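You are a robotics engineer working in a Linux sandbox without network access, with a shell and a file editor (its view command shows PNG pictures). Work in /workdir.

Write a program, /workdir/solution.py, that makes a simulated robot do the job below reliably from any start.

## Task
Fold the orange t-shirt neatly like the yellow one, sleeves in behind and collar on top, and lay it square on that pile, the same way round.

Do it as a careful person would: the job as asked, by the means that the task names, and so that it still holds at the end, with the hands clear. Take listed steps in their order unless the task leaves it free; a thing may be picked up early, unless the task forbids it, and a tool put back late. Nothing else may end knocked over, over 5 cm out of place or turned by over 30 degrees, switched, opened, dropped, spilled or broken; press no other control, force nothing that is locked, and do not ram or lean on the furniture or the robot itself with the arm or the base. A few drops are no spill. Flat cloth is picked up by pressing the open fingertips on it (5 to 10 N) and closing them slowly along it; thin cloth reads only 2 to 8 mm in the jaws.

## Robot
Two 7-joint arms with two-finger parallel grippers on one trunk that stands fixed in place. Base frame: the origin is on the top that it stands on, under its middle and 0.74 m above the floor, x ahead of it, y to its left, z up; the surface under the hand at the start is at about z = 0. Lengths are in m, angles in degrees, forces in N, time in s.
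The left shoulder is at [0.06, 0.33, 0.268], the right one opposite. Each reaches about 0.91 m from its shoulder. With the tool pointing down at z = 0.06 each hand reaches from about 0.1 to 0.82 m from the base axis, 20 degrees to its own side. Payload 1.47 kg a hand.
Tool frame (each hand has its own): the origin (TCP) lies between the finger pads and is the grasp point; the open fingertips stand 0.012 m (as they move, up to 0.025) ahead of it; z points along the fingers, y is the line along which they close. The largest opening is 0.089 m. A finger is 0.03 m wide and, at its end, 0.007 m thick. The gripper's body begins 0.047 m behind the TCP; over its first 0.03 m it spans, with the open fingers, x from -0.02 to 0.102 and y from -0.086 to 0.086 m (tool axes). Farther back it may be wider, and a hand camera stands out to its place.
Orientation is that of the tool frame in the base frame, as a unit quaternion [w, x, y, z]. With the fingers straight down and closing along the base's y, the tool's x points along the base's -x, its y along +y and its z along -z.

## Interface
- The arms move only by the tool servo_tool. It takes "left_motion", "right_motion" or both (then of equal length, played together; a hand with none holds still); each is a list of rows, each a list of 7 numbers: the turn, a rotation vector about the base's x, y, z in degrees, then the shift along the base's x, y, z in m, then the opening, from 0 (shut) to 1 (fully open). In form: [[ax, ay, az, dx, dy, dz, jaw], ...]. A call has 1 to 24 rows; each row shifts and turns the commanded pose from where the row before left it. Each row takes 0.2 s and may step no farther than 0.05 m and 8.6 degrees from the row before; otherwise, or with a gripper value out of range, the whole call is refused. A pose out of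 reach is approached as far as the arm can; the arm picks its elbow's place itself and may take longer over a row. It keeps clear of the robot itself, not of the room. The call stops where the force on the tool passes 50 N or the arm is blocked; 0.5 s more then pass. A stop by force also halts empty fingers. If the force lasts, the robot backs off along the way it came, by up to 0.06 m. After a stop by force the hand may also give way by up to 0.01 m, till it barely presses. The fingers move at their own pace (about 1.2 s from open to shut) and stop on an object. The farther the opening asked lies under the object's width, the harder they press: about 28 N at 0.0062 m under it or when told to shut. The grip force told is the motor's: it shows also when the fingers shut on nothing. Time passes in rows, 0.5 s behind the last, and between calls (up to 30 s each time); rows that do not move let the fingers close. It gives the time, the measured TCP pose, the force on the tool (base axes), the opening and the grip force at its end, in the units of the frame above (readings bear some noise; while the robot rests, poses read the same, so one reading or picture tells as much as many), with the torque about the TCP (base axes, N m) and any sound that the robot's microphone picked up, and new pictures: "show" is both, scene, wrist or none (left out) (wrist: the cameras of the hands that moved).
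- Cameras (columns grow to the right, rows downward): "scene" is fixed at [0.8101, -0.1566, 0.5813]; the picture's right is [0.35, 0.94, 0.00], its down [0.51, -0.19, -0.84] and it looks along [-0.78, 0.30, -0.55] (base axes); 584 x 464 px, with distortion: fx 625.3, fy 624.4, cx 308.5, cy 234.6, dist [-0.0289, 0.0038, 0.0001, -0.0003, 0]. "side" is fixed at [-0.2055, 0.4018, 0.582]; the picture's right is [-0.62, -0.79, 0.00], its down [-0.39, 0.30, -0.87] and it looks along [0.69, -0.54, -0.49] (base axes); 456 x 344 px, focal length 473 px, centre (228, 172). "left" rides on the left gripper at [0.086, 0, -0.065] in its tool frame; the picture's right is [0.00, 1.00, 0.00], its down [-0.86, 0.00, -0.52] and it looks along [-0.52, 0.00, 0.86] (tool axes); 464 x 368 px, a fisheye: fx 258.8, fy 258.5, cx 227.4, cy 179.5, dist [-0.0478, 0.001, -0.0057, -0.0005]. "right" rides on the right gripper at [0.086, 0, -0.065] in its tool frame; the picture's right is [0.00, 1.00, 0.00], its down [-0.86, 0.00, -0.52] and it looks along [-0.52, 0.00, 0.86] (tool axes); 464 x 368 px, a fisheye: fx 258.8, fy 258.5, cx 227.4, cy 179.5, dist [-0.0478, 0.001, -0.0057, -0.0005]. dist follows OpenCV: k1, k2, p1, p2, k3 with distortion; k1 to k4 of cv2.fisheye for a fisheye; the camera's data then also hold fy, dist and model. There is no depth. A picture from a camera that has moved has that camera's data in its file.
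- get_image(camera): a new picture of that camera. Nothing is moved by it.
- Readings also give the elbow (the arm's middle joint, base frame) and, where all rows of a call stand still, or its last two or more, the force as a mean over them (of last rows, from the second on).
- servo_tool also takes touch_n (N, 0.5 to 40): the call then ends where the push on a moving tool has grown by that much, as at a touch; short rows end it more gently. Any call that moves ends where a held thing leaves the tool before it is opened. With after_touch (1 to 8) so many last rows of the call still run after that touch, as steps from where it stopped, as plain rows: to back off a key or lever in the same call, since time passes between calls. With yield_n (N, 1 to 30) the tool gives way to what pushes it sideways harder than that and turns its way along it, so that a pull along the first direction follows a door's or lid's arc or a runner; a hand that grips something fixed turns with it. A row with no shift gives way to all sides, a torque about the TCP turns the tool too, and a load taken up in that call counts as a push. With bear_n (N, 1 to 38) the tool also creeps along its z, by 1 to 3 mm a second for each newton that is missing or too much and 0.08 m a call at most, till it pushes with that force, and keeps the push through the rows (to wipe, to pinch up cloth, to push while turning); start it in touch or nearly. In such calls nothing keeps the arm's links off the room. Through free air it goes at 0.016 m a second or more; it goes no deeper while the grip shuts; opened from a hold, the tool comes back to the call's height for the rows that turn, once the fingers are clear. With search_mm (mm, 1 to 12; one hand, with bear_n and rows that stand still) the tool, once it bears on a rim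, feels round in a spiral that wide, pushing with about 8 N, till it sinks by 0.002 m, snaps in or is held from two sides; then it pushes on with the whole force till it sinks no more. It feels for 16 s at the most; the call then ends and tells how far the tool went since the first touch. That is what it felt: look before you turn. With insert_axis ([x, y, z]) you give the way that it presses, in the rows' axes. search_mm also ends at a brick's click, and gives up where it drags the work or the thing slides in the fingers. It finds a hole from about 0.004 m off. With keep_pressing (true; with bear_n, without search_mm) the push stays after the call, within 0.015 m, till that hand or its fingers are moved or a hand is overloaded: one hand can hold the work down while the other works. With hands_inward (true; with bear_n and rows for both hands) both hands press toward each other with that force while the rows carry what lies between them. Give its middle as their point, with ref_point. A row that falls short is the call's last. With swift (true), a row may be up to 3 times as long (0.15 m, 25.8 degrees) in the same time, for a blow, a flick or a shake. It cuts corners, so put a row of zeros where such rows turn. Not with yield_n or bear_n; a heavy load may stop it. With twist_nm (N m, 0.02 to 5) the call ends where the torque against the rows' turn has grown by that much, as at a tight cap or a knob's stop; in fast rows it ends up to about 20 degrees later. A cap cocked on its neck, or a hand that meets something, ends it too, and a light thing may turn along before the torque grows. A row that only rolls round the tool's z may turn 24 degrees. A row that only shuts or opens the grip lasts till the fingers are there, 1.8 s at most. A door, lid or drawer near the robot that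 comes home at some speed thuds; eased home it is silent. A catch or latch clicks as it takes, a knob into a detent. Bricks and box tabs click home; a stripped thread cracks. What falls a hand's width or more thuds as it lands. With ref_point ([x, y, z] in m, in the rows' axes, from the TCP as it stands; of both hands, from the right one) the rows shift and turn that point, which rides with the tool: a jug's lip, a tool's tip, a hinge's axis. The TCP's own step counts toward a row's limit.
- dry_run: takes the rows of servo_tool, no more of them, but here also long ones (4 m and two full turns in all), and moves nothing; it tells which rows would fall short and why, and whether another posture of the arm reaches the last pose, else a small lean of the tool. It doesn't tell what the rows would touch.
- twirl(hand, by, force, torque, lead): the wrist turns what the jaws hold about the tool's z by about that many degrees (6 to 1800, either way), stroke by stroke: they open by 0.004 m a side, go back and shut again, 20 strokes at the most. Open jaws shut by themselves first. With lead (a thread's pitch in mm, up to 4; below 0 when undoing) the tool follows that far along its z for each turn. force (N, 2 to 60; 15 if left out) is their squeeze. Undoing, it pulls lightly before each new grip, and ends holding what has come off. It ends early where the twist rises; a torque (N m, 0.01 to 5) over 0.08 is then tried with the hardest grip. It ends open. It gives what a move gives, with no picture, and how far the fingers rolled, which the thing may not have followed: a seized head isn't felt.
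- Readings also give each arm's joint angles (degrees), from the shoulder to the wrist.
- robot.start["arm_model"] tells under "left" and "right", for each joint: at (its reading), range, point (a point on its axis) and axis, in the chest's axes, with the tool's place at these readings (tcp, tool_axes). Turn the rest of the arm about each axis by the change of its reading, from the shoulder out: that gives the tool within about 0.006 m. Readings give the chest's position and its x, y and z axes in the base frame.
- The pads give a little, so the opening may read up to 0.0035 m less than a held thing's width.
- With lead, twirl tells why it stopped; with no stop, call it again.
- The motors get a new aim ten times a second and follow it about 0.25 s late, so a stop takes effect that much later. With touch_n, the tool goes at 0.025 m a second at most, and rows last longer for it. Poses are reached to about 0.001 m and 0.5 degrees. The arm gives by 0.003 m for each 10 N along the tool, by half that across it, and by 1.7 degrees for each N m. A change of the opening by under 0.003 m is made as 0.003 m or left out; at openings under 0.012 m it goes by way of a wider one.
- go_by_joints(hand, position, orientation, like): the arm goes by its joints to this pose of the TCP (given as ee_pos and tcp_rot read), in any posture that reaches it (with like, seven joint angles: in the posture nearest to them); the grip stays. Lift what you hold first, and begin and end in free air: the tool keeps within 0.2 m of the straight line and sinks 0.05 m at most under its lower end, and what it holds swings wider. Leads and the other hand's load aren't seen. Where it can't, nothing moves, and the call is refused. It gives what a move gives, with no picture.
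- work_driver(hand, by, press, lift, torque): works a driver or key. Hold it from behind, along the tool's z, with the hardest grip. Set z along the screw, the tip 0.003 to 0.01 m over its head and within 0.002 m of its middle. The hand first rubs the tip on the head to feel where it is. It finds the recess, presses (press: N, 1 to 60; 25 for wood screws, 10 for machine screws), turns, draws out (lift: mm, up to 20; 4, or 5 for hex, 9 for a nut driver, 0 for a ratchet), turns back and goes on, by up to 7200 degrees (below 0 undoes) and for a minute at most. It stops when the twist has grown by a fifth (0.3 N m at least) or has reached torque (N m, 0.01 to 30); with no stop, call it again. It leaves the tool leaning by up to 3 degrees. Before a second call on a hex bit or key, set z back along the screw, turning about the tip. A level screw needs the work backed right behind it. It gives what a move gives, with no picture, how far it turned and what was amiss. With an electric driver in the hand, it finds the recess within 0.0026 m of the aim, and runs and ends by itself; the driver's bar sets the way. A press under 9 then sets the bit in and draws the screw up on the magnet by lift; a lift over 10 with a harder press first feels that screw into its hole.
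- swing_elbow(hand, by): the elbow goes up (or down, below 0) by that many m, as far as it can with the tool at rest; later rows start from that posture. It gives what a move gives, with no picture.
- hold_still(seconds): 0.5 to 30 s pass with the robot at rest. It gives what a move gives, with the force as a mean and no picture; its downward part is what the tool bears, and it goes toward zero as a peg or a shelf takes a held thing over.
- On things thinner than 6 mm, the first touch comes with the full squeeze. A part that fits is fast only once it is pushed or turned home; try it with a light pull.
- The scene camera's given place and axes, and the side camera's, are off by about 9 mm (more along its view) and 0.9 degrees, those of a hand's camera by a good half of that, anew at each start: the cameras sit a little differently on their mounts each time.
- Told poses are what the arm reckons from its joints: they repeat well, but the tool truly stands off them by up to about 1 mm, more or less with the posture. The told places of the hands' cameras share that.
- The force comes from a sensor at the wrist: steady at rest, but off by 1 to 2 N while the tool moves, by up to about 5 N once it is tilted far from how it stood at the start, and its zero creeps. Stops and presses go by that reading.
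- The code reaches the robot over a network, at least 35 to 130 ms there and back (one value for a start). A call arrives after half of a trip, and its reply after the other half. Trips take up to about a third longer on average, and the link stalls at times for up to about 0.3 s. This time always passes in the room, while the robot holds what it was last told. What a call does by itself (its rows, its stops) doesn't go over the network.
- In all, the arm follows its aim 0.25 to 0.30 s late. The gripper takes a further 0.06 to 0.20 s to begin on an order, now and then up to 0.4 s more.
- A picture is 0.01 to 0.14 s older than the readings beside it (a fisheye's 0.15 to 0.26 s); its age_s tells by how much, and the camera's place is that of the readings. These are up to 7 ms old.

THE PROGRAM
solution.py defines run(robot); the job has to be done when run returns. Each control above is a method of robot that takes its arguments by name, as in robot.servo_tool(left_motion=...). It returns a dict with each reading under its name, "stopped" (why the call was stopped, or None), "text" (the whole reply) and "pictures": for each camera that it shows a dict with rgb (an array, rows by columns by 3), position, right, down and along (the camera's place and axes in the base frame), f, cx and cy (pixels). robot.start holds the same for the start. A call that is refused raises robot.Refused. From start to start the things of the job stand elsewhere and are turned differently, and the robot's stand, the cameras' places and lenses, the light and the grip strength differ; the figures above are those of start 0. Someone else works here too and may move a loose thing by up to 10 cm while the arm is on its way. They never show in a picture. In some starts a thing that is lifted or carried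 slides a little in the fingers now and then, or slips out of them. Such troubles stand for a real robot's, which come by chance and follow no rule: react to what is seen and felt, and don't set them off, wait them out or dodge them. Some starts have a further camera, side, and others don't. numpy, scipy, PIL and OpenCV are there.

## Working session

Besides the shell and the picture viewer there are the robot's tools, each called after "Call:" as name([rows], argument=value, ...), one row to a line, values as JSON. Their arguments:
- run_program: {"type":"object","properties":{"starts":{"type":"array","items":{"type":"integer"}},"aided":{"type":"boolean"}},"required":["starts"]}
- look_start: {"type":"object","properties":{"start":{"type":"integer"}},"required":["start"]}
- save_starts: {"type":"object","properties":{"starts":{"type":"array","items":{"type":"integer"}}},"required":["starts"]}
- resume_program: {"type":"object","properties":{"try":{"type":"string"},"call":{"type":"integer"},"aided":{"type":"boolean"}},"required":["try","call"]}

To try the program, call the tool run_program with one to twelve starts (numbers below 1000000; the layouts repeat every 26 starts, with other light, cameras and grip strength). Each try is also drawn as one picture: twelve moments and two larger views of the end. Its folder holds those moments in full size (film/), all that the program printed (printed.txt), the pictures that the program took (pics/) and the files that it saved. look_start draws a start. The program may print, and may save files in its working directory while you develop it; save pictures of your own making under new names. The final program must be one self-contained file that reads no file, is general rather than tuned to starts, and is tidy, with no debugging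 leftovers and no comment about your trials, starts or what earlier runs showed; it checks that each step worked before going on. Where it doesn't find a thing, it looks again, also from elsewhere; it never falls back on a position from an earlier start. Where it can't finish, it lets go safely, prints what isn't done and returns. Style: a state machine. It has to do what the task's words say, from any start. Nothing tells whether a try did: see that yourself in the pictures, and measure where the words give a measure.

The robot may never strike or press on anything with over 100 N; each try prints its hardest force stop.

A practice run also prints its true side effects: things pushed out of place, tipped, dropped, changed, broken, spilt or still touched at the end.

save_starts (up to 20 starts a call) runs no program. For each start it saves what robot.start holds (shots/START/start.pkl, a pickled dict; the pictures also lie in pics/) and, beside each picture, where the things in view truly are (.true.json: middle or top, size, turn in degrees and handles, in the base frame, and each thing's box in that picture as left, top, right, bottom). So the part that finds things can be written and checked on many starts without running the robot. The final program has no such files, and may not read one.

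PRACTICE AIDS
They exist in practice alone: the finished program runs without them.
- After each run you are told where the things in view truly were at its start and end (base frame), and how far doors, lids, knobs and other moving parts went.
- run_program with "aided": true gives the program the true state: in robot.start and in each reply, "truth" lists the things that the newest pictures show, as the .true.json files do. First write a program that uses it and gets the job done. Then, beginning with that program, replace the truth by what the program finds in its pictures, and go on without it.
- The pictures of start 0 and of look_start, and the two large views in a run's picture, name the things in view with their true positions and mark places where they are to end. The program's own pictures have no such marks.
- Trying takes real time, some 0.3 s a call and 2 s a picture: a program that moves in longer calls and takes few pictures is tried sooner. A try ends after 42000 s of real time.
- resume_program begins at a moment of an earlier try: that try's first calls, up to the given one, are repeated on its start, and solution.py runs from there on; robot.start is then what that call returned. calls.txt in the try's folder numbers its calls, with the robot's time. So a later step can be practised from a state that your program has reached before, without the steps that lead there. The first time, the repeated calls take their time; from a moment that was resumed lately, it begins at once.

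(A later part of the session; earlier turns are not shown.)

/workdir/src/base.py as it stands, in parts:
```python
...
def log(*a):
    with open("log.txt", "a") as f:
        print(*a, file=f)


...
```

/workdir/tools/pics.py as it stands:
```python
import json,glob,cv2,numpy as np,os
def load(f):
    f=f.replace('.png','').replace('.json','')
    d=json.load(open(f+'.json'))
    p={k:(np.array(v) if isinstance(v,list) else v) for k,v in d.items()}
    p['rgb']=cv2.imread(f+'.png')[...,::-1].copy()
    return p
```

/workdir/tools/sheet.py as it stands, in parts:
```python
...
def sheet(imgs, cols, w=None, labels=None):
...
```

View /workdir/view/a.png

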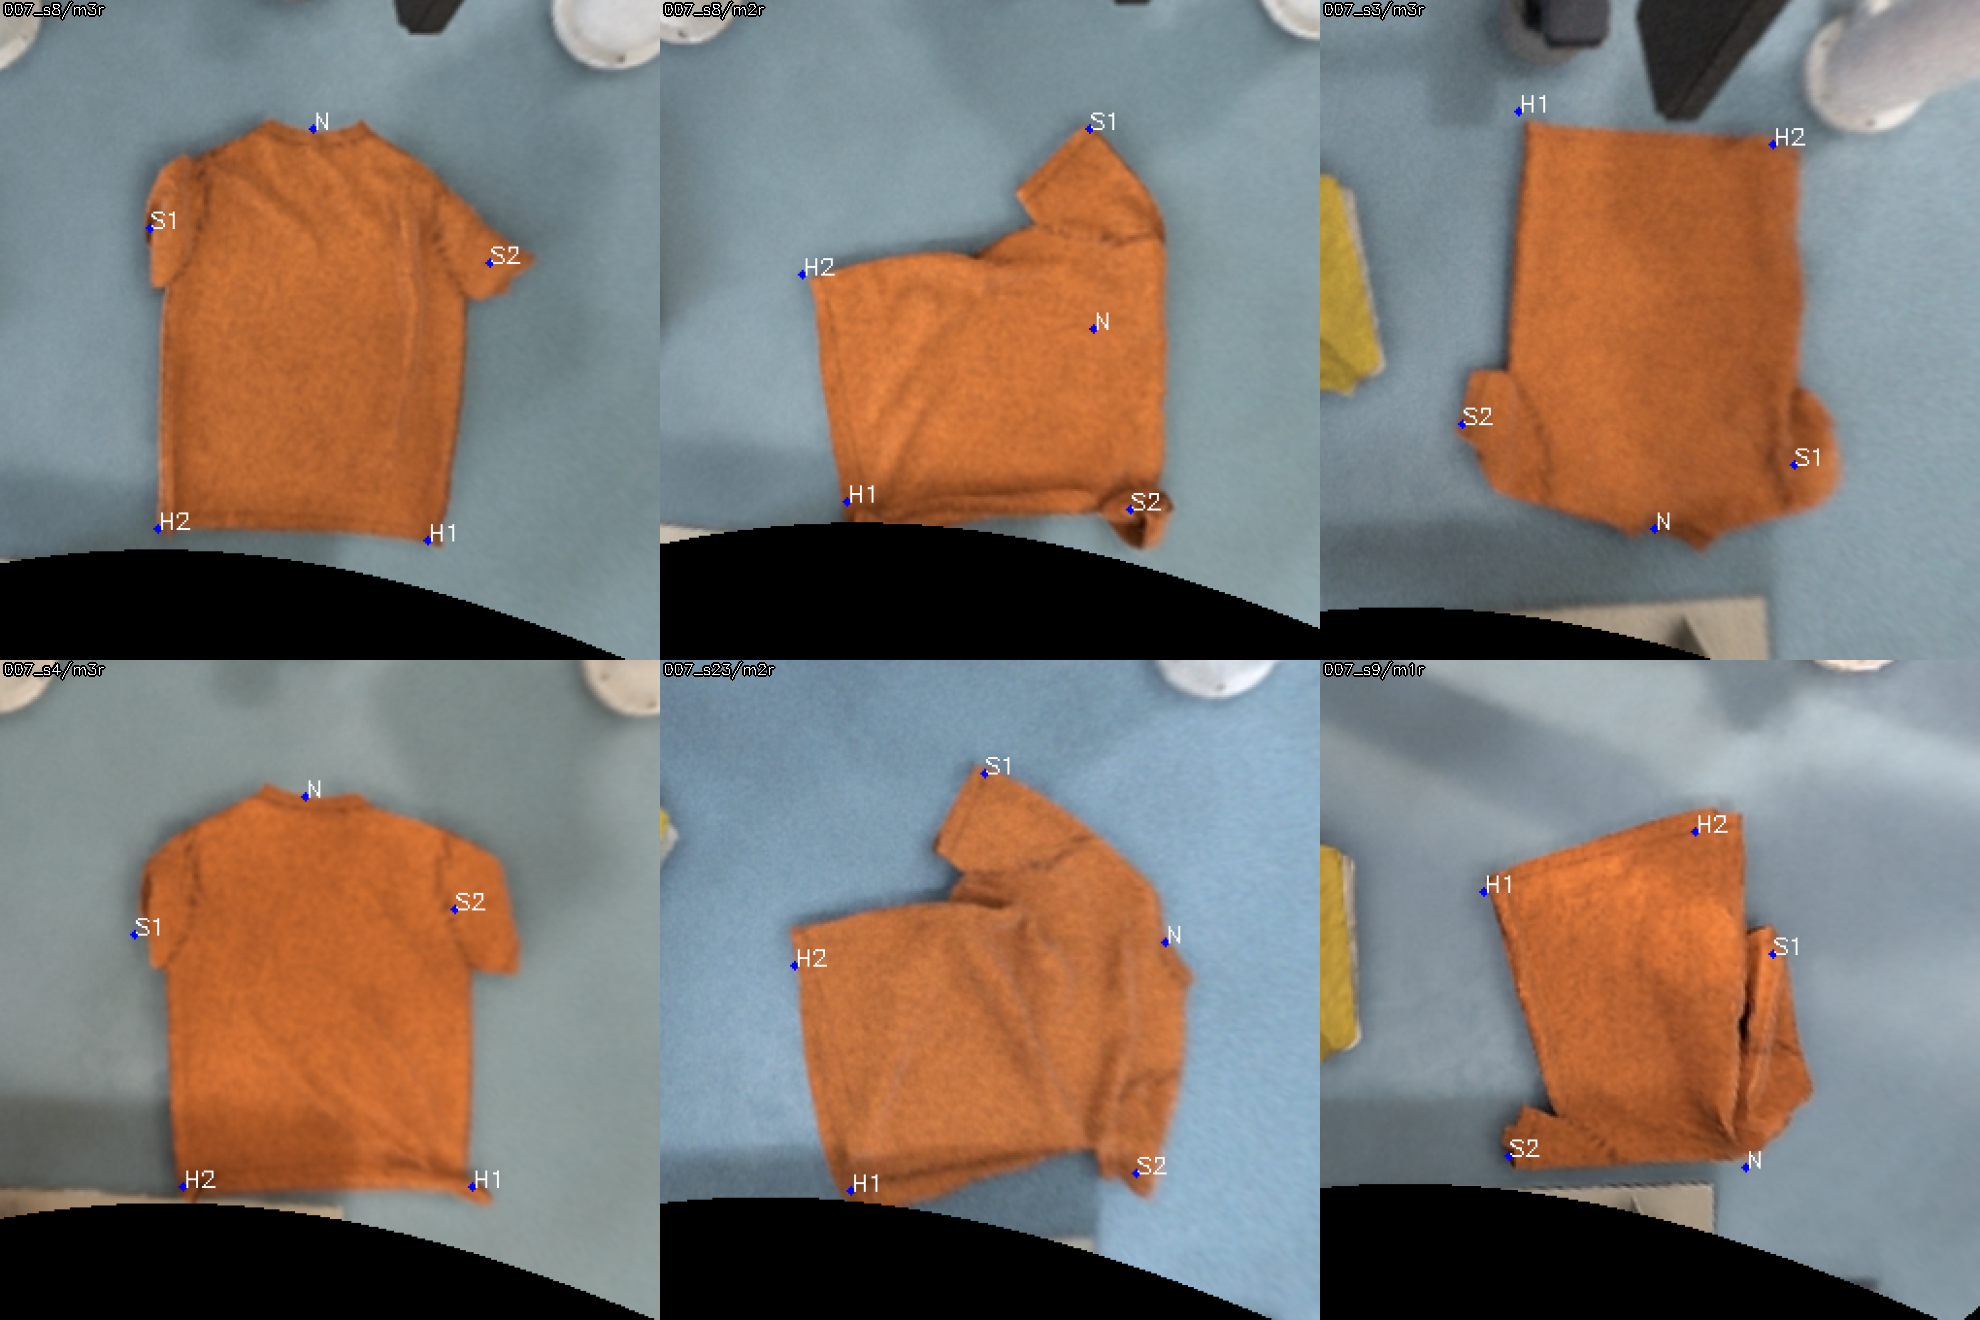

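```bash
cd /workdir
cat > /tmp/m.py <<'E'
import sys; sys.path.insert(0,'/workdir/tools')
from pics import *; from sheet import sheet
out=[];lab=[]
for i,c in [(1,'left'),(4,'right'),(6,'right'),(9,'left'),(9,'right'),(18,'left'),(21,'left'),(22,'left'),(14,'left'),(10,'right')]:
    d=glob.glob(f'/workdir/runs/00[56]_start{i}')[0]
    p=load(d+f'/pics/002_{c}')
    f=cv2.GaussianBlur(p['rgb'].astype(np.float32),(0,0),1.2)+8
    w=np.log(f[...,0]/f[...,2]); g=np.log(f[...,1]**2/f[...,0]/f[...,2])/2
    m=np.median(w[60:200,80:380]); mg=np.median(g[60:200,80:380])
    v=np.dstack([128+(g-mg)*900,128-0*w,128+(w-m)*400]).clip(0,255).astype(np.uint8)
    out+= [p['rgb'][...,::-1], cv2.applyColorMap(((w-m)*400+128).clip(0,255).astype(np.uint8),cv2.COLORMAP_TURBO)]; lab+=[f'{i}{c}',f'{m:.2f} {mg:.2f}']
cv2.imwrite('/workdir/view/a.png',sheet(out,4,440,lab))
E
python3 /tmp/m.py
```

```text
(no output)
```

View /workdir/view/a.png

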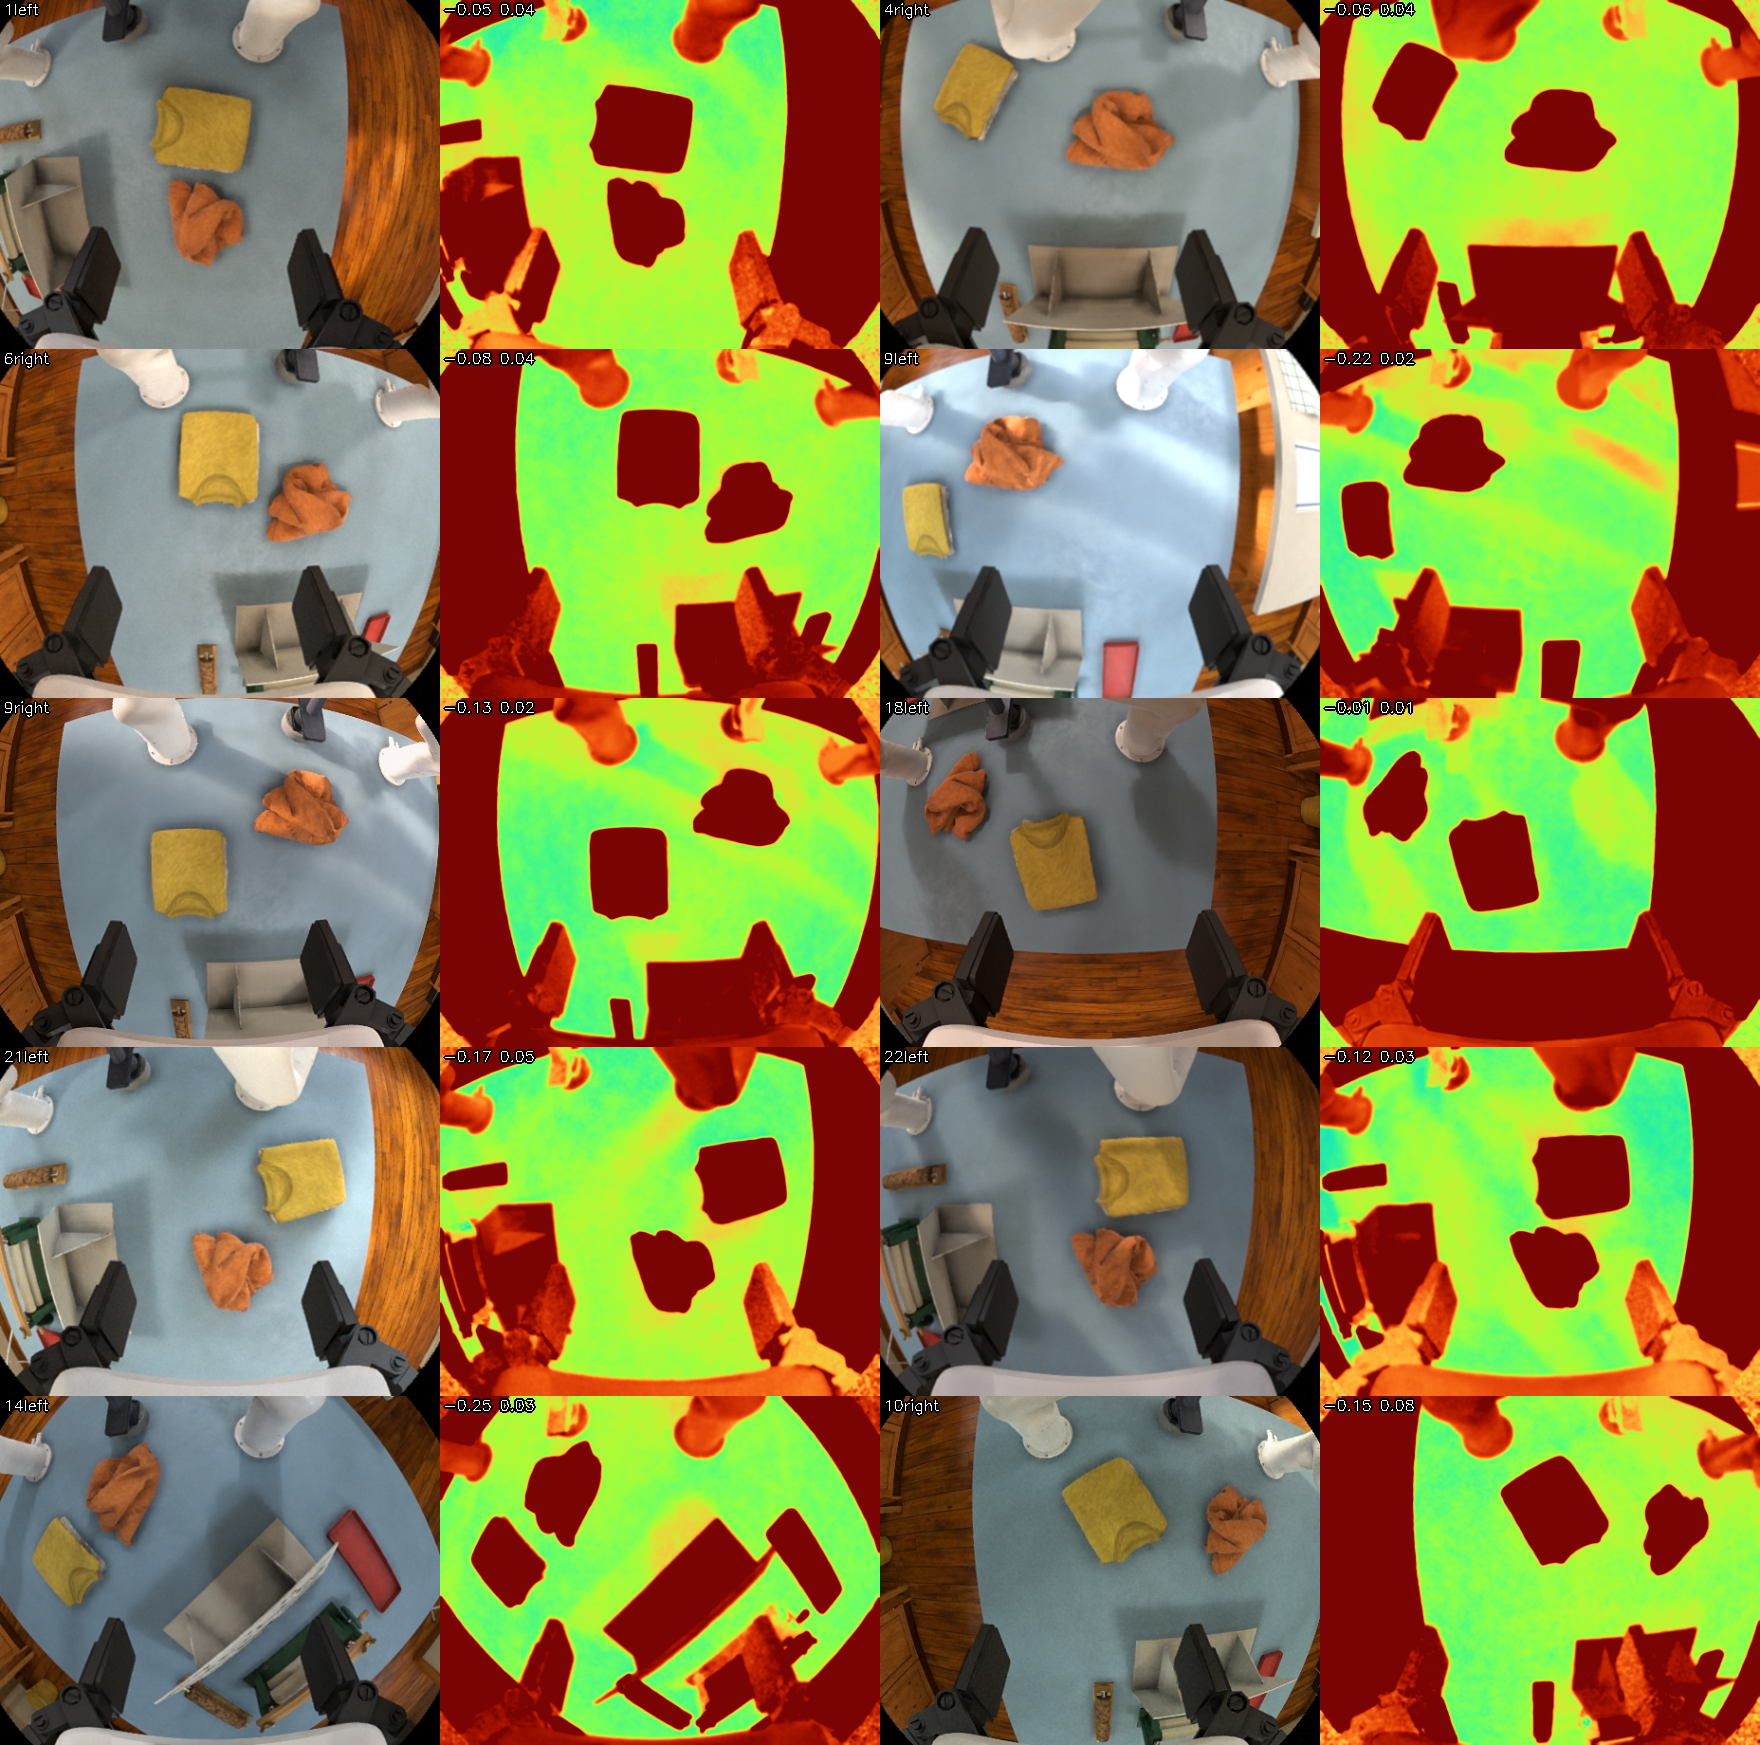

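```bash
cd /workdir && ls && wc -l src/* tools/*
```

```text
pics
runs
shots
solution.py
src
start0
tools
view
   95 src/base.py
  112 src/exp.py
   31 src/view.py
   21 tools/crop.py
    7 tools/pics.py
   18 tools/sheet.py
  284 total
```

```bash
cd /workdir && cat src/base.py src/view.py src/exp.py
```

```text
import time
import numpy as np
import cv2
from scipy.spatial.transform import Rotation as Rot

HANDS = ("left", "right")
DOWN = Rot.from_quat([0, 1, 0, 0])


def log(*a):
    with open("log.txt", "a") as f:
        print(*a, file=f)


def unit(v):
    v = np.asarray(v, float)
    return v / (np.linalg.norm(v) + 1e-12)


def tool_rot(yaw=0.0, pitch=0.0, roll=0.0):
    """Fingers down, closing along y; pitch > 0 swings the fingers back toward the camera's side."""
    return Rot.from_euler("ZYX", [yaw, pitch, roll], degrees=True) * DOWN


def project(pic, pts):
    d = np.asarray(pts, float) - pic["position"]
    x, y, z = d @ pic["right"], d @ pic["down"], d @ pic["along"]
    k = pic.get("dist")
    if pic.get("model") == "fisheye":
        r = np.hypot(x, y) + 1e-12
        t = np.arctan2(r, z)
        t2 = t * t
        s = t * (1 + t2 * (k[0] + t2 * (k[1] + t2 * (k[2] + t2 * k[3])))) / r
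        u, v, ok = x * s, y * s, t < 1.05
    else:
        zz = np.maximum(z, 1e-6)
        u, v = x / zz, y / zz
        r2 = u * u + v * v
        ok = (z > 0.02) & (r2 < 1.0)
        if k is not None:
            s = 1 + r2 * (k[0] + r2 * (k[1] + r2 * k[4]))
            u, v = (u * s + 2 * k[2] * u * v + k[3] * (r2 + 2 * u * u),
                    v * s + k[2] * (r2 + 2 * v * v) + 2 * k[3] * u * v)
    return pic["cx"] + pic["f"] * u, pic["cy"] + pic.get("fy", pic["f"]) * v, ok


class Rig:
    def __init__(self, robot):
        self.robot = robot
        self.take(robot.start)
        self.jaw = {h: min(1.0, robot.start[h + "_grip_width"] / 0.0889) for h in HANDS}
        self.cmd = {h: (self.pos[h].copy(), self.rot[h]) for h in HANDS}

    def take(self, r):
        self.r = r
        self.pos = {h: np.array(r[h + "_ee_pos"], float) for h in HANDS}
        self.rot = {h: Rot.from_quat(np.roll(r[h + "_tcp_rot"], -1)) for h in HANDS}
        return r

    def play(self, paths, **kw):
        """paths: hand -> list of (pos, rot, jaw), one per row."""
        n = len(next(iter(paths.values())))
        last = {h: (self.pos[h], self.rot[h]) for h in paths}
        for i in range(0, n, 24):
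            args = {}
            for h, path in paths.items():
                rows = []
                p0, r0 = last[h]
                for p, r, j in path[i:i + 24]:
                    rows.append([*(r * r0.inv()).as_rotvec(degrees=True), *(p - p0), j])
                    p0, r0 = p, r
                last[h] = (p0, r0)
                args[h + "_motion"] = [[float(x) for x in row] for row in rows]
                self.jaw[h] = rows[-1][6]
            t = time.time()
            r = self.take(self.robot.servo_tool(**args, **kw))
            log("t=%.1f real %.1f" % (r["time_s"], time.time() - t), r["stopped"],
                  *[(h, self.pos[h].tolist(), r[h + "_contact_force"], r[h + "_grip_width"]) for h in paths])
            if r["stopped"]:
                break
        return r

    def move(self, goals, step=0.045, hold=0, **kw):
        """goals: hand -> (pos, rot, jaw), None keeps."""
        full, n = {}, 1
        for h, (p, r, j) in goals.items():
            p = self.pos[h] if p is None else np.array(p, float)
            r = self.rot[h] if r is None else r
            j = self.jaw[h] if j is None else j
            rv = (r * self.rot[h].inv()).as_rotvec()
            n = max(n, int(np.ceil(np.linalg.norm(p - self.pos[h]) / step)), int(np.ceil(np.degrees(np.linalg.norm(rv)) / 8.4)))
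            full[h] = (p, rv, j)
        paths = {h: [(self.pos[h] + (p - self.pos[h]) * min(k / n, 1), Rot.from_rotvec(rv * min(k / n, 1)) * self.rot[h], j)
                     for k in range(1, n + 1 + hold)] for h, (p, rv, j) in full.items()}
        return self.play(paths, **kw)

RES = 0.002
X0, X1, Y0, Y1 = -0.05, 0.85, -0.80, 0.80
GX, GY = np.meshgrid(np.arange(X0, X1, RES), np.arange(Y0, Y1, RES), indexing="ij")


def top_down(pic, z=0.0):
    u, v, ok = project(pic, np.dstack([GX, GY, np.full_like(GX, z)]))
    h, w = pic["rgb"].shape[:2]
    ok &= (u > 1) & (u < w - 2) & (v > 1) & (v < h - 2)
    img = cv2.remap(pic["rgb"], u.astype(np.float32), v.astype(np.float32), cv2.INTER_CUBIC)
    img[~ok] = 0
    return img, ok


def save_map(name, pic, z=0.0, truth=None):
    img, _ = top_down(pic, z)
    img = np.ascontiguousarray(img[..., ::-1])
    for t in truth or []:
        if "own_corners" in t:
            for k, p in enumerate(t["own_corners"] + [t["neck"]]):
                c = (int((p[1] - Y0) / RES), int((p[0] - X0) / RES))
                cv2.circle(img, c, 2, (255, 0, 0), -1)
                cv2.putText(img, ["H1", "H2", "S1", "S2", "N"][k], c, 0, 0.4, (255, 255, 255), 1)
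    cv2.imwrite(name, img)


def shirt_truth(r):
    for t in r.get("truth") or []:
        if "own_corners" in t:
            return t

import os
PILES = {0:(.396,-.349),1:(.289,.188),2:(.285,-.428),3:(.29,-.279),4:(.183,-.533),5:(.203,.021),6:(.257,-.198),7:(.384,.343),8:(.354,-.469),9:(.396,-.289),10:(.26,-.164),11:(.234,-.035),12:(.261,-.163),13:(.371,.132),14:(.378,-.201),15:(.387,-.095),16:(.327,.442),17:(.245,-.146),18:(.367,.118),19:(.405,-.253),20:(.374,-.183),21:(.29,.432),22:(.284,.33),23:(.293,-.345),24:(.376,-.259),25:(.279,-.258)}
SH = {"left": np.array([0.06, 0.33]), "right": np.array([0.06, -0.33])}


def layout(robot):
    c = [t["centre"][:2] for t in robot.start["truth"] if "yellow" in t["name"]][0]
    return min(PILES, key=lambda k: np.hypot(*(np.array(PILES[k]) - c)))


def tell(r):
    t = shirt_truth(r)
    if t: log("   TRUE", t["own_corners"], t["neck"], t["lies_open"], t["top_z"])
    return t


def ang(v):
    return np.degrees(np.arctan2(v[1], v[0]))


def rel(h, p, yaw):
    return (yaw - ang(np.asarray(p)[:2] - SH[h])) % 360


def glide(g, goals, step=0.048, **kw):
    """goals: hand -> (pos, yaw, pitch, jaw); the yaw goes the way round that the wrist allows."""
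    n, plan = 1, {}
    for h, (p, yaw, pitch, jaw) in goals.items():
        p = np.array(p, float)
        y0, p0, _ = (g.rot[h] * DOWN.inv()).as_euler("ZYX", degrees=True)
        a0, a1 = ang(g.pos[h][:2] - SH[h]), ang(p[:2] - SH[h])
        off = -12 if h == "left" else 12
        y0 = a0 + off + (y0 - a0 - off) % 360
        y1 = a1 + off + (yaw - a1 - off) % 360
        n = max(n, int(np.ceil(np.linalg.norm(p - g.pos[h]) / step)), int(np.ceil((abs(y1 - y0) + abs(pitch - p0)) / (24 if kw.get("swift") else 8.2))))
        plan[h] = (p, y0, y1, p0, pitch, jaw)
    return g.play({h: [(g.pos[h] + (p - g.pos[h]) * k / n, tool_rot(y0 + (y1 - y0) * k / n, p0 + (p1 - p0) * k / n), j) for k in range(1, n + 1)] for h, (p, y0, y1, p0, p1, j) in plan.items()}, **kw)


def look(g, name):
    glide(g, {h: ([0.36, s * 0.2, 0.36], ang(np.array([0.36, s * 0.2]) - SH[h]) + rel(h, g.pos[h], (g.rot[h] * DOWN.inv()).as_euler("ZYX", degrees=True)[0]), 0, 1) for h, s in zip(HANDS, (1.3, -1.3))}, swift=True, step=0.1)
    r = glide(g, {"left": ([0.24, 0.14, 0.45], 180, 22, 1), "right": ([0.24, -0.14, 0.45], 180, 22, 1)}, show="wrist", swift=True, step=0.1)
    t = tell(r)
    save_map(name + "l.png", r["pictures"]["left"], 0.005, r.get("truth"))
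    save_map(name + "r.png", r["pictures"]["right"], 0.005, r.get("truth"))
    return t


def pinch(g, spots, w=0.4):
    glide(g, {h: ([*(p + 0.06 * unit(p - spots["left" if h == "right" else "right"][0])), 0.2], y, 0, w) for h, (p, y) in spots.items()}, swift=True, step=0.1)
    glide(g, {h: ([*p, 0.08], y, 0, w) for h, (p, y) in spots.items()})
    glide(g, {h: ([*p, 0.029], y, 0, w) for h, (p, y) in spots.items()})
    g.play({h: [(g.pos[h], g.rot[h], j) for j in (w, w * .5, 0)] for h in spots}, bear_n=7, show="wrist")


def spread(g, P, Q, along, yc, sign, length, name, guess=0.0, w=0.4, zend=0.04):
    """sign(P is left) gives the way of travel along x."""
    swap = (P[1] + 0.3 * (0.0)) < Q[1]
    L, R = (Q, P) if swap else (P, Q)
    sgn = sign * (-1 if swap else 1)
    u = ang(L - R)
    best = None
    for fl in (0, 180):
        for fr in (0, 180):
            yl, yr = 180 + fl + 90 * along, fr + 90 * along
            rs = [rel("left", L, u + yl) + 10, rel("right", R, u + yr) - 10]
            e = [rs[0] + (90 - u) - (ang(np.array([0.35, yc + 0.13]) - SH["left"]) - ang(L - SH["left"])), rs[1] + (90 - u) - (ang(np.array([0.35, yc - 0.13]) - SH["right"]) - ang(R - SH["right"]))]
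            m = min(min(x, 360 - x) for x in rs + e)
            sc = min(m, 50) - (0 if along else (fl > 0) * 12 + (fr > 0) * 12 + 100 * (fl > 0 and fr > 0))
            if best is None or sc > best[0]: best = (sc, yl, yr)
    _, yl, yr = best
    log("spread", name, L, R, u, best, sgn)
    pinch(g, {"left": (L, u + yl), "right": (R, u + yr)}, w)
    d = np.linalg.norm(L - R) / 2
    x0 = 0.56 if sgn < 0 else 0.17
    x1 = x0 + sgn * 0.43
    z = length + 0.06
    m = (L + R) / 2
    def both(x, z, d, j=0, **kw):
        return glide(g, {"left": ([x, yc + d, z], 90 + yl, 0, j), "right": ([x, yc - d, z], 90 + yr, 0, j)}, **kw)
    glide(g, {"left": ([*L, 0.2], u + yl, 0, 0), "right": ([*R, 0.2], u + yr, 0, 0)})
    d = max(d, guess / 2)
    xm = min(max(x0, 0.22), 0.5)
    both(xm, z, d)
    r = both(xm, z, d + 0.08, touch_n=4, step=0.005, show="scene")
    tell(r)
    d = (g.pos["left"][1] - g.pos["right"][1]) / 2 - 0.003
    both(x0, length + 0.02, d)
    tell(both(x1, zend, d, show="scene"))
    both(x1 + sgn * 0.005, zend, d, 0.35)
    both(x1 + sgn * 0.03, 0.09, d, 0.35)
    return look(g, name)


def run(robot):
    g = Rig(robot)
    k = layout(robot)
    log(os.getcwd(), k)
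    t = shirt_truth(robot.start)
    c = np.array(t["centre"][:2]); n = np.array(t["neck"][:2]) - c
    a = np.arctan2(n[1], n[0]); R = np.array([[np.cos(a), -np.sin(a)], [np.sin(a), np.cos(a)]])
    A = c + R @ [0.105, 0.0]; B = c + R @ [-0.078, -0.083]
    yc = {16: -0.03, 7: -0.08, 4: 0.0, 8: 0.0, 2: 0.02}.get(k, 0.08)
    sign, second, along = {0: (-1, "side", 0), 2: (-1, "hem", 0), 3: (1, "side", 0), 4: (1, "hem", 0), 8: (-1, "side", 1), 23: (1, "side", 1), 9: (1, "hem", 1), 16: (-1, "side", 0), 7: (1, "side", 0)}[k]
    t = spread(g, A, B, 0, yc, sign, 0.40, "m1")
    K = lambda i: np.array(t["own_corners"][i][:2])
    if second == "side":
        t = spread(g, K(0), K(3), along, yc, 1 if abs(K(0)[1] - K(3)[1]) < 0 else -1, 0.42, "m2", 0.2)
    else:
        t = spread(g, K(0), K(1), along, yc, 1, 0.42, "m2", 0.22)
    t = spread(g, K(0), K(1), along, yc, 1, 0.42, "m3", 0.22)
```

View /workdir/start0/pics/000_scene.png

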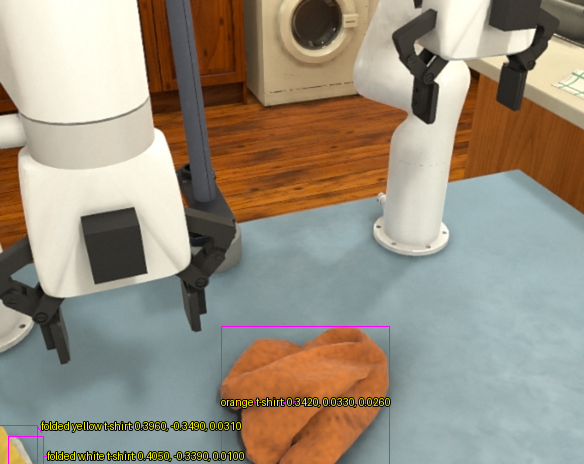

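```bash
cd /workdir && cat tools/*.py && ls runs/007_start4 runs/007_start4/pics && cat shots/0/pics/*scene*.true.json | head -120; ls shots/0/pics
```

```text
import sys,cv2,numpy as np
sys.path.insert(0,'/workdir/tools')
from sheet import sheet
def autocrop(im,size=340):
    hsv=cv2.cvtColor(im,cv2.COLOR_BGR2HSV)
    m=((hsv[...,0]>5)&(hsv[...,0]<16)&(hsv[...,1]>140)&(hsv[...,2]>110)).astype(np.uint8)
    m=cv2.morphologyEx(m,cv2.MORPH_OPEN,np.ones((7,7)))
    n,l,st,c=cv2.connectedComponentsWithStats(m)
    best=None
    for k in range(1,n):
        d=np.hypot(c[k][0]-im.shape[1]/2,c[k][1]-im.shape[0]/2)
        s=st[k,4]/(1+(d/150)**4)
        if best is None or s>best[0]: best=(s,k)
    if best is None: return im
    x,y,w,h,_=st[best[1]]
    p=cv2.copyMakeBorder(im,size,size,size,size,0)
    cx,cy=x+w//2+size,y+h//2+size
    return p[cy-size//2:cy+size//2,cx-size//2:cx+size//2]
if __name__=='__main__':
    out,cols,w=sys.argv[1],int(sys.argv[2]),int(sys.argv[3]); fs=sys.argv[4:]
    cv2.imwrite(out,sheet([autocrop(cv2.imread(f)) for f in fs],cols,w,[f.replace('runs/','').replace('.png','').replace('start','s') for f in fs]))
import json,glob,cv2,numpy as np,os
def load(f):
    f=f.replace('.png','').replace('.json','')
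    d=json.load(open(f+'.json'))
    p={k:(np.array(v) if isinstance(v,list) else v) for k,v in d.items()}
    p['rgb']=cv2.imread(f+'.png')[...,::-1].copy()
    return p
import sys, cv2, numpy as np
def sheet(imgs, cols, w=None, labels=None):
    if w is None: w=imgs[0].shape[1]
    out=[]
    h=max(int(round(i.shape[0]*w/i.shape[1])) for i in imgs)
    for k,i in enumerate(imgs):
        if i.ndim==2: i=cv2.cvtColor(i,cv2.COLOR_GRAY2BGR)
        r=cv2.resize(i,(w,int(round(i.shape[0]*w/i.shape[1]))),interpolation=cv2.INTER_AREA)
        c=np.zeros((h,w,3),np.uint8); c[:r.shape[0]]=r
        if labels: 
            cv2.putText(c,str(labels[k]),(3,14),0,0.5,(0,0,0),3); cv2.putText(c,str(labels[k]),(3,14),0,0.5,(255,255,255),1)
        out.append(c)
    while len(out)%cols: out.append(np.zeros_like(out[0]))
    return np.vstack([np.hstack(out[i:i+cols]) for i in range(0,len(out),cols)])
if __name__=='__main__':
    out,cols,w=sys.argv[1],int(sys.argv[2]),int(sys.argv[3])
    fs=sys.argv[4:]
    cv2.imwrite(out,sheet([cv2.imread(f) for f in fs],cols,w,[f.replace('/pics/','/').replace('.png','')[-22:] for f in fs]))
runs/007_start4:
calls.txt
film
film.png
log.txt
m1l.png
m1r.png
m2l.png
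m2r.png
m3l.png
m3r.png
pics
printed.txt
solution.py

runs/007_start4/pics:
000_left.json
000_left.png
000_right.json
000_right.png
000_scene.json
000_scene.png
000_side.json
000_side.png
004_left.json
004_left.png
004_right.json
004_right.png
008_scene.json
008_scene.png
010_scene.json
010_scene.png
014_left.json
014_left.png
014_right.json
014_right.png
019_left.json
019_left.png
019_right.json
019_right.png
023_scene.json
023_scene.png
025_scene.json
025_scene.png
029_left.json
029_left.png
029_right.json
029_right.png
034_left.json
034_left.png
034_right.json
034_right.png
038_scene.json
038_scene.png
040_scene.json
040_scene.png
044_left.json
044_left.png
044_right.json
044_right.png
{"time_s": 0.0, "things": [{"name": "orange t-shirt", "centre": [0.342, 0.033, 0.026], "corners": [[0.226, 0.018, 0.005], [0.319, -0.065, 0.031], [0.47, -0.008, 0.007], [0.327, 0.146, 0.008]], "top_z": 0.073, "own_corners": [[0.361, 0.034, 0.001], [0.306, 0.072, 0.001], [0.271, 0.095, 0.005], [0.433, -0.006, 0.001]], "lies_open": 0.24, "neck": [0.293, 0.137, 0.001], "box": [221, 326, 389, 481]}, {"name": "folded yellow t-shirt", "centre": [0.396, -0.349, 0.031], "size": [0.189, 0.229, 0.021], "yaw": -71.0, "tilt": 0, "foot_top_z": [0.021, 0.042], "box": [-2, 425, 37, 480]}, {"name": "folded white t-shirt", "centre": [0.405, -0.339, 0.01], "size": [0.189, 0.229, 0.021], "yaw": -74.0, "tilt": 0, "foot_top_z": [-0.002, 0.022], "box": [8, 436, 43, 480]}, {"name": "wringer leaflet", "centre": [0.751, 0.01, 0.133], "size": [0.42, 0.193, 0.265], "yaw": 90.0, "tilt": 0, "foot_top_z": [0.0, 0.265]}]}000_left.json
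000_left.png
000_left.true.json
000_right.json
000_right.png
000_right.true.json
000_scene.json
000_scene.png
000_scene.true.json
000_side.json
000_side.png
000_side.true.json
```

```bash
cd /workdir && python tools/crop.py view/a.png 6 250 $(for s in 0 2 3 4 8 23 9 16; do for m in 1 2 3; do echo runs/007_start$s/m${m}r.png; done; done)
```

```text
(no output)
```

View /workdir/view/a.png

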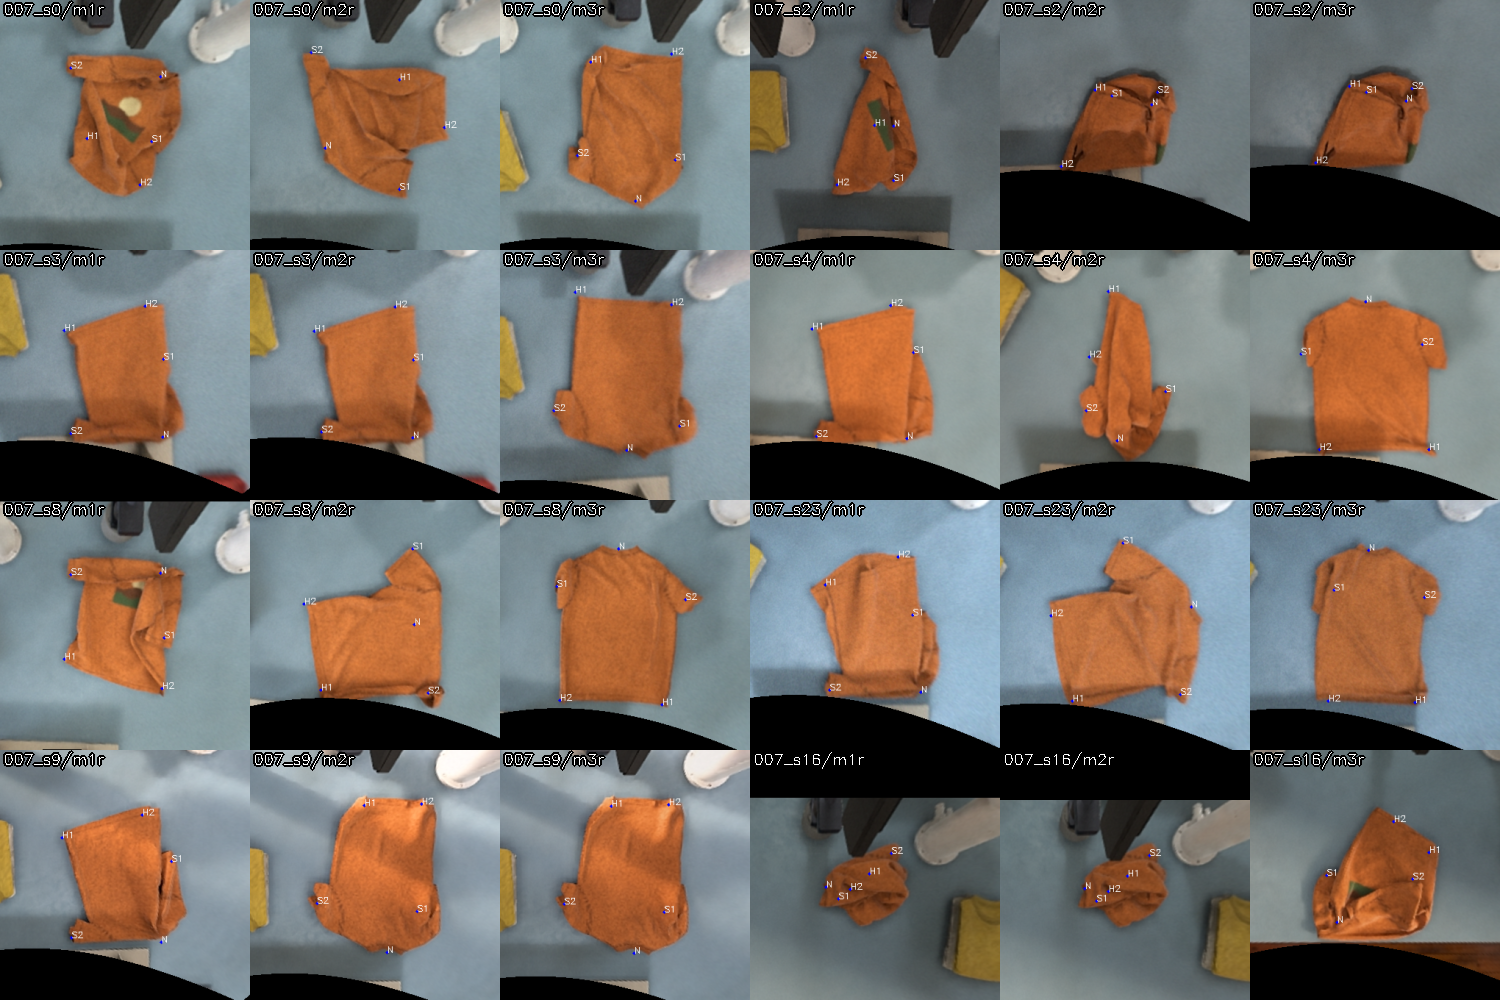

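```bash
cd /workdir && for s in 4 8 3; do tail -2 runs/007_start$s/calls.txt | cut -c1-200; tail -1 runs/007_start$s/log.txt; done; cat > tools/layouts.py <<'EOF'
import json,glob,numpy as np,cv2,sys
sys.path.insert(0,'/workdir/tools')
from sheet import sheet
ims=[]
S=170
def P(p): return (int((0.85+p[1])*S),int((p[0]+0.12)*S))
for k in range(26):
    T={}
    for f in glob.glob(f'shots/{k}/pics/*.true.json'):
        for t in json.load(open(f))['things']: T[t['name']]=t
    im=np.full((int(1.05*S),int(1.7*S),3),235,np.uint8)
    for s in (1,-1):
        cv2.circle(im,P((.06,.33*s)),int(.065*S),(90,90,90),-1); cv2.circle(im,P((.06,.33*s)),int(.725*S),(180,180,180),1);cv2.circle(im,P((.06,.33*s)),int(.25*S),(180,180,180),1)
    cv2.circle(im,P((0,0)),int(.07*S),(90,90,90),-1)
    for n,t in T.items():
        if 'corners' in t:
            cv2.fillPoly(im,[np.array([P(c) for c in t['corners']])],(0,120,255))
        elif 'size' in t and 'white' not in n:
            a=np.radians(t['yaw']);R=np.array([[np.cos(a),-np.sin(a)],[np.sin(a),np.cos(a)]])
            c=np.array(t['centre'][:2]);h=np.array(t['size'][:2])/2
            cv2.fillPoly(im,[np.array([P(c+R@(h*s)) for s in ((1,1),(1,-1),(-1,-1),(-1,1))])],(0,220,220) if 'yellow' in n else (120,60,60))
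            if 'yellow' in n: cv2.circle(im,P(c+R@[0,0.1]),4,(0,0,200),-1)
    ims.append(im)
cv2.imwrite('view/layouts.png',sheet(ims,5,None,list(range(26))))
EOF
python tools/layouts.py
```

```text
38 82.0 s servo_tool
39 84.4 s servo_tool
   TRUE [[0.609, 0.172, 0.018], [0.608, -0.125, 0.018], [0.349, -0.175, 0.001], [0.322, 0.154, 0.001]] [0.207, 0.0, 0.002] 0.85 0.026
39 91.2 s servo_tool
40 93.0 s servo_tool
   TRUE [[0.61, 0.137, 0.019], [0.599, -0.141, 0.011], [0.29, -0.15, 0.001], [0.325, 0.2, 0.001]] [0.187, 0.019, 0.002] 0.87 0.036
39 83.7 s servo_tool
40 85.7 s servo_tool
   TRUE [[0.11, -0.023, 0.011], [0.144, 0.239, 0.002], [0.474, 0.26, 0.001], [0.432, -0.081, 0.001]] [0.54, 0.117, 0.002] 0.85 0.035
```

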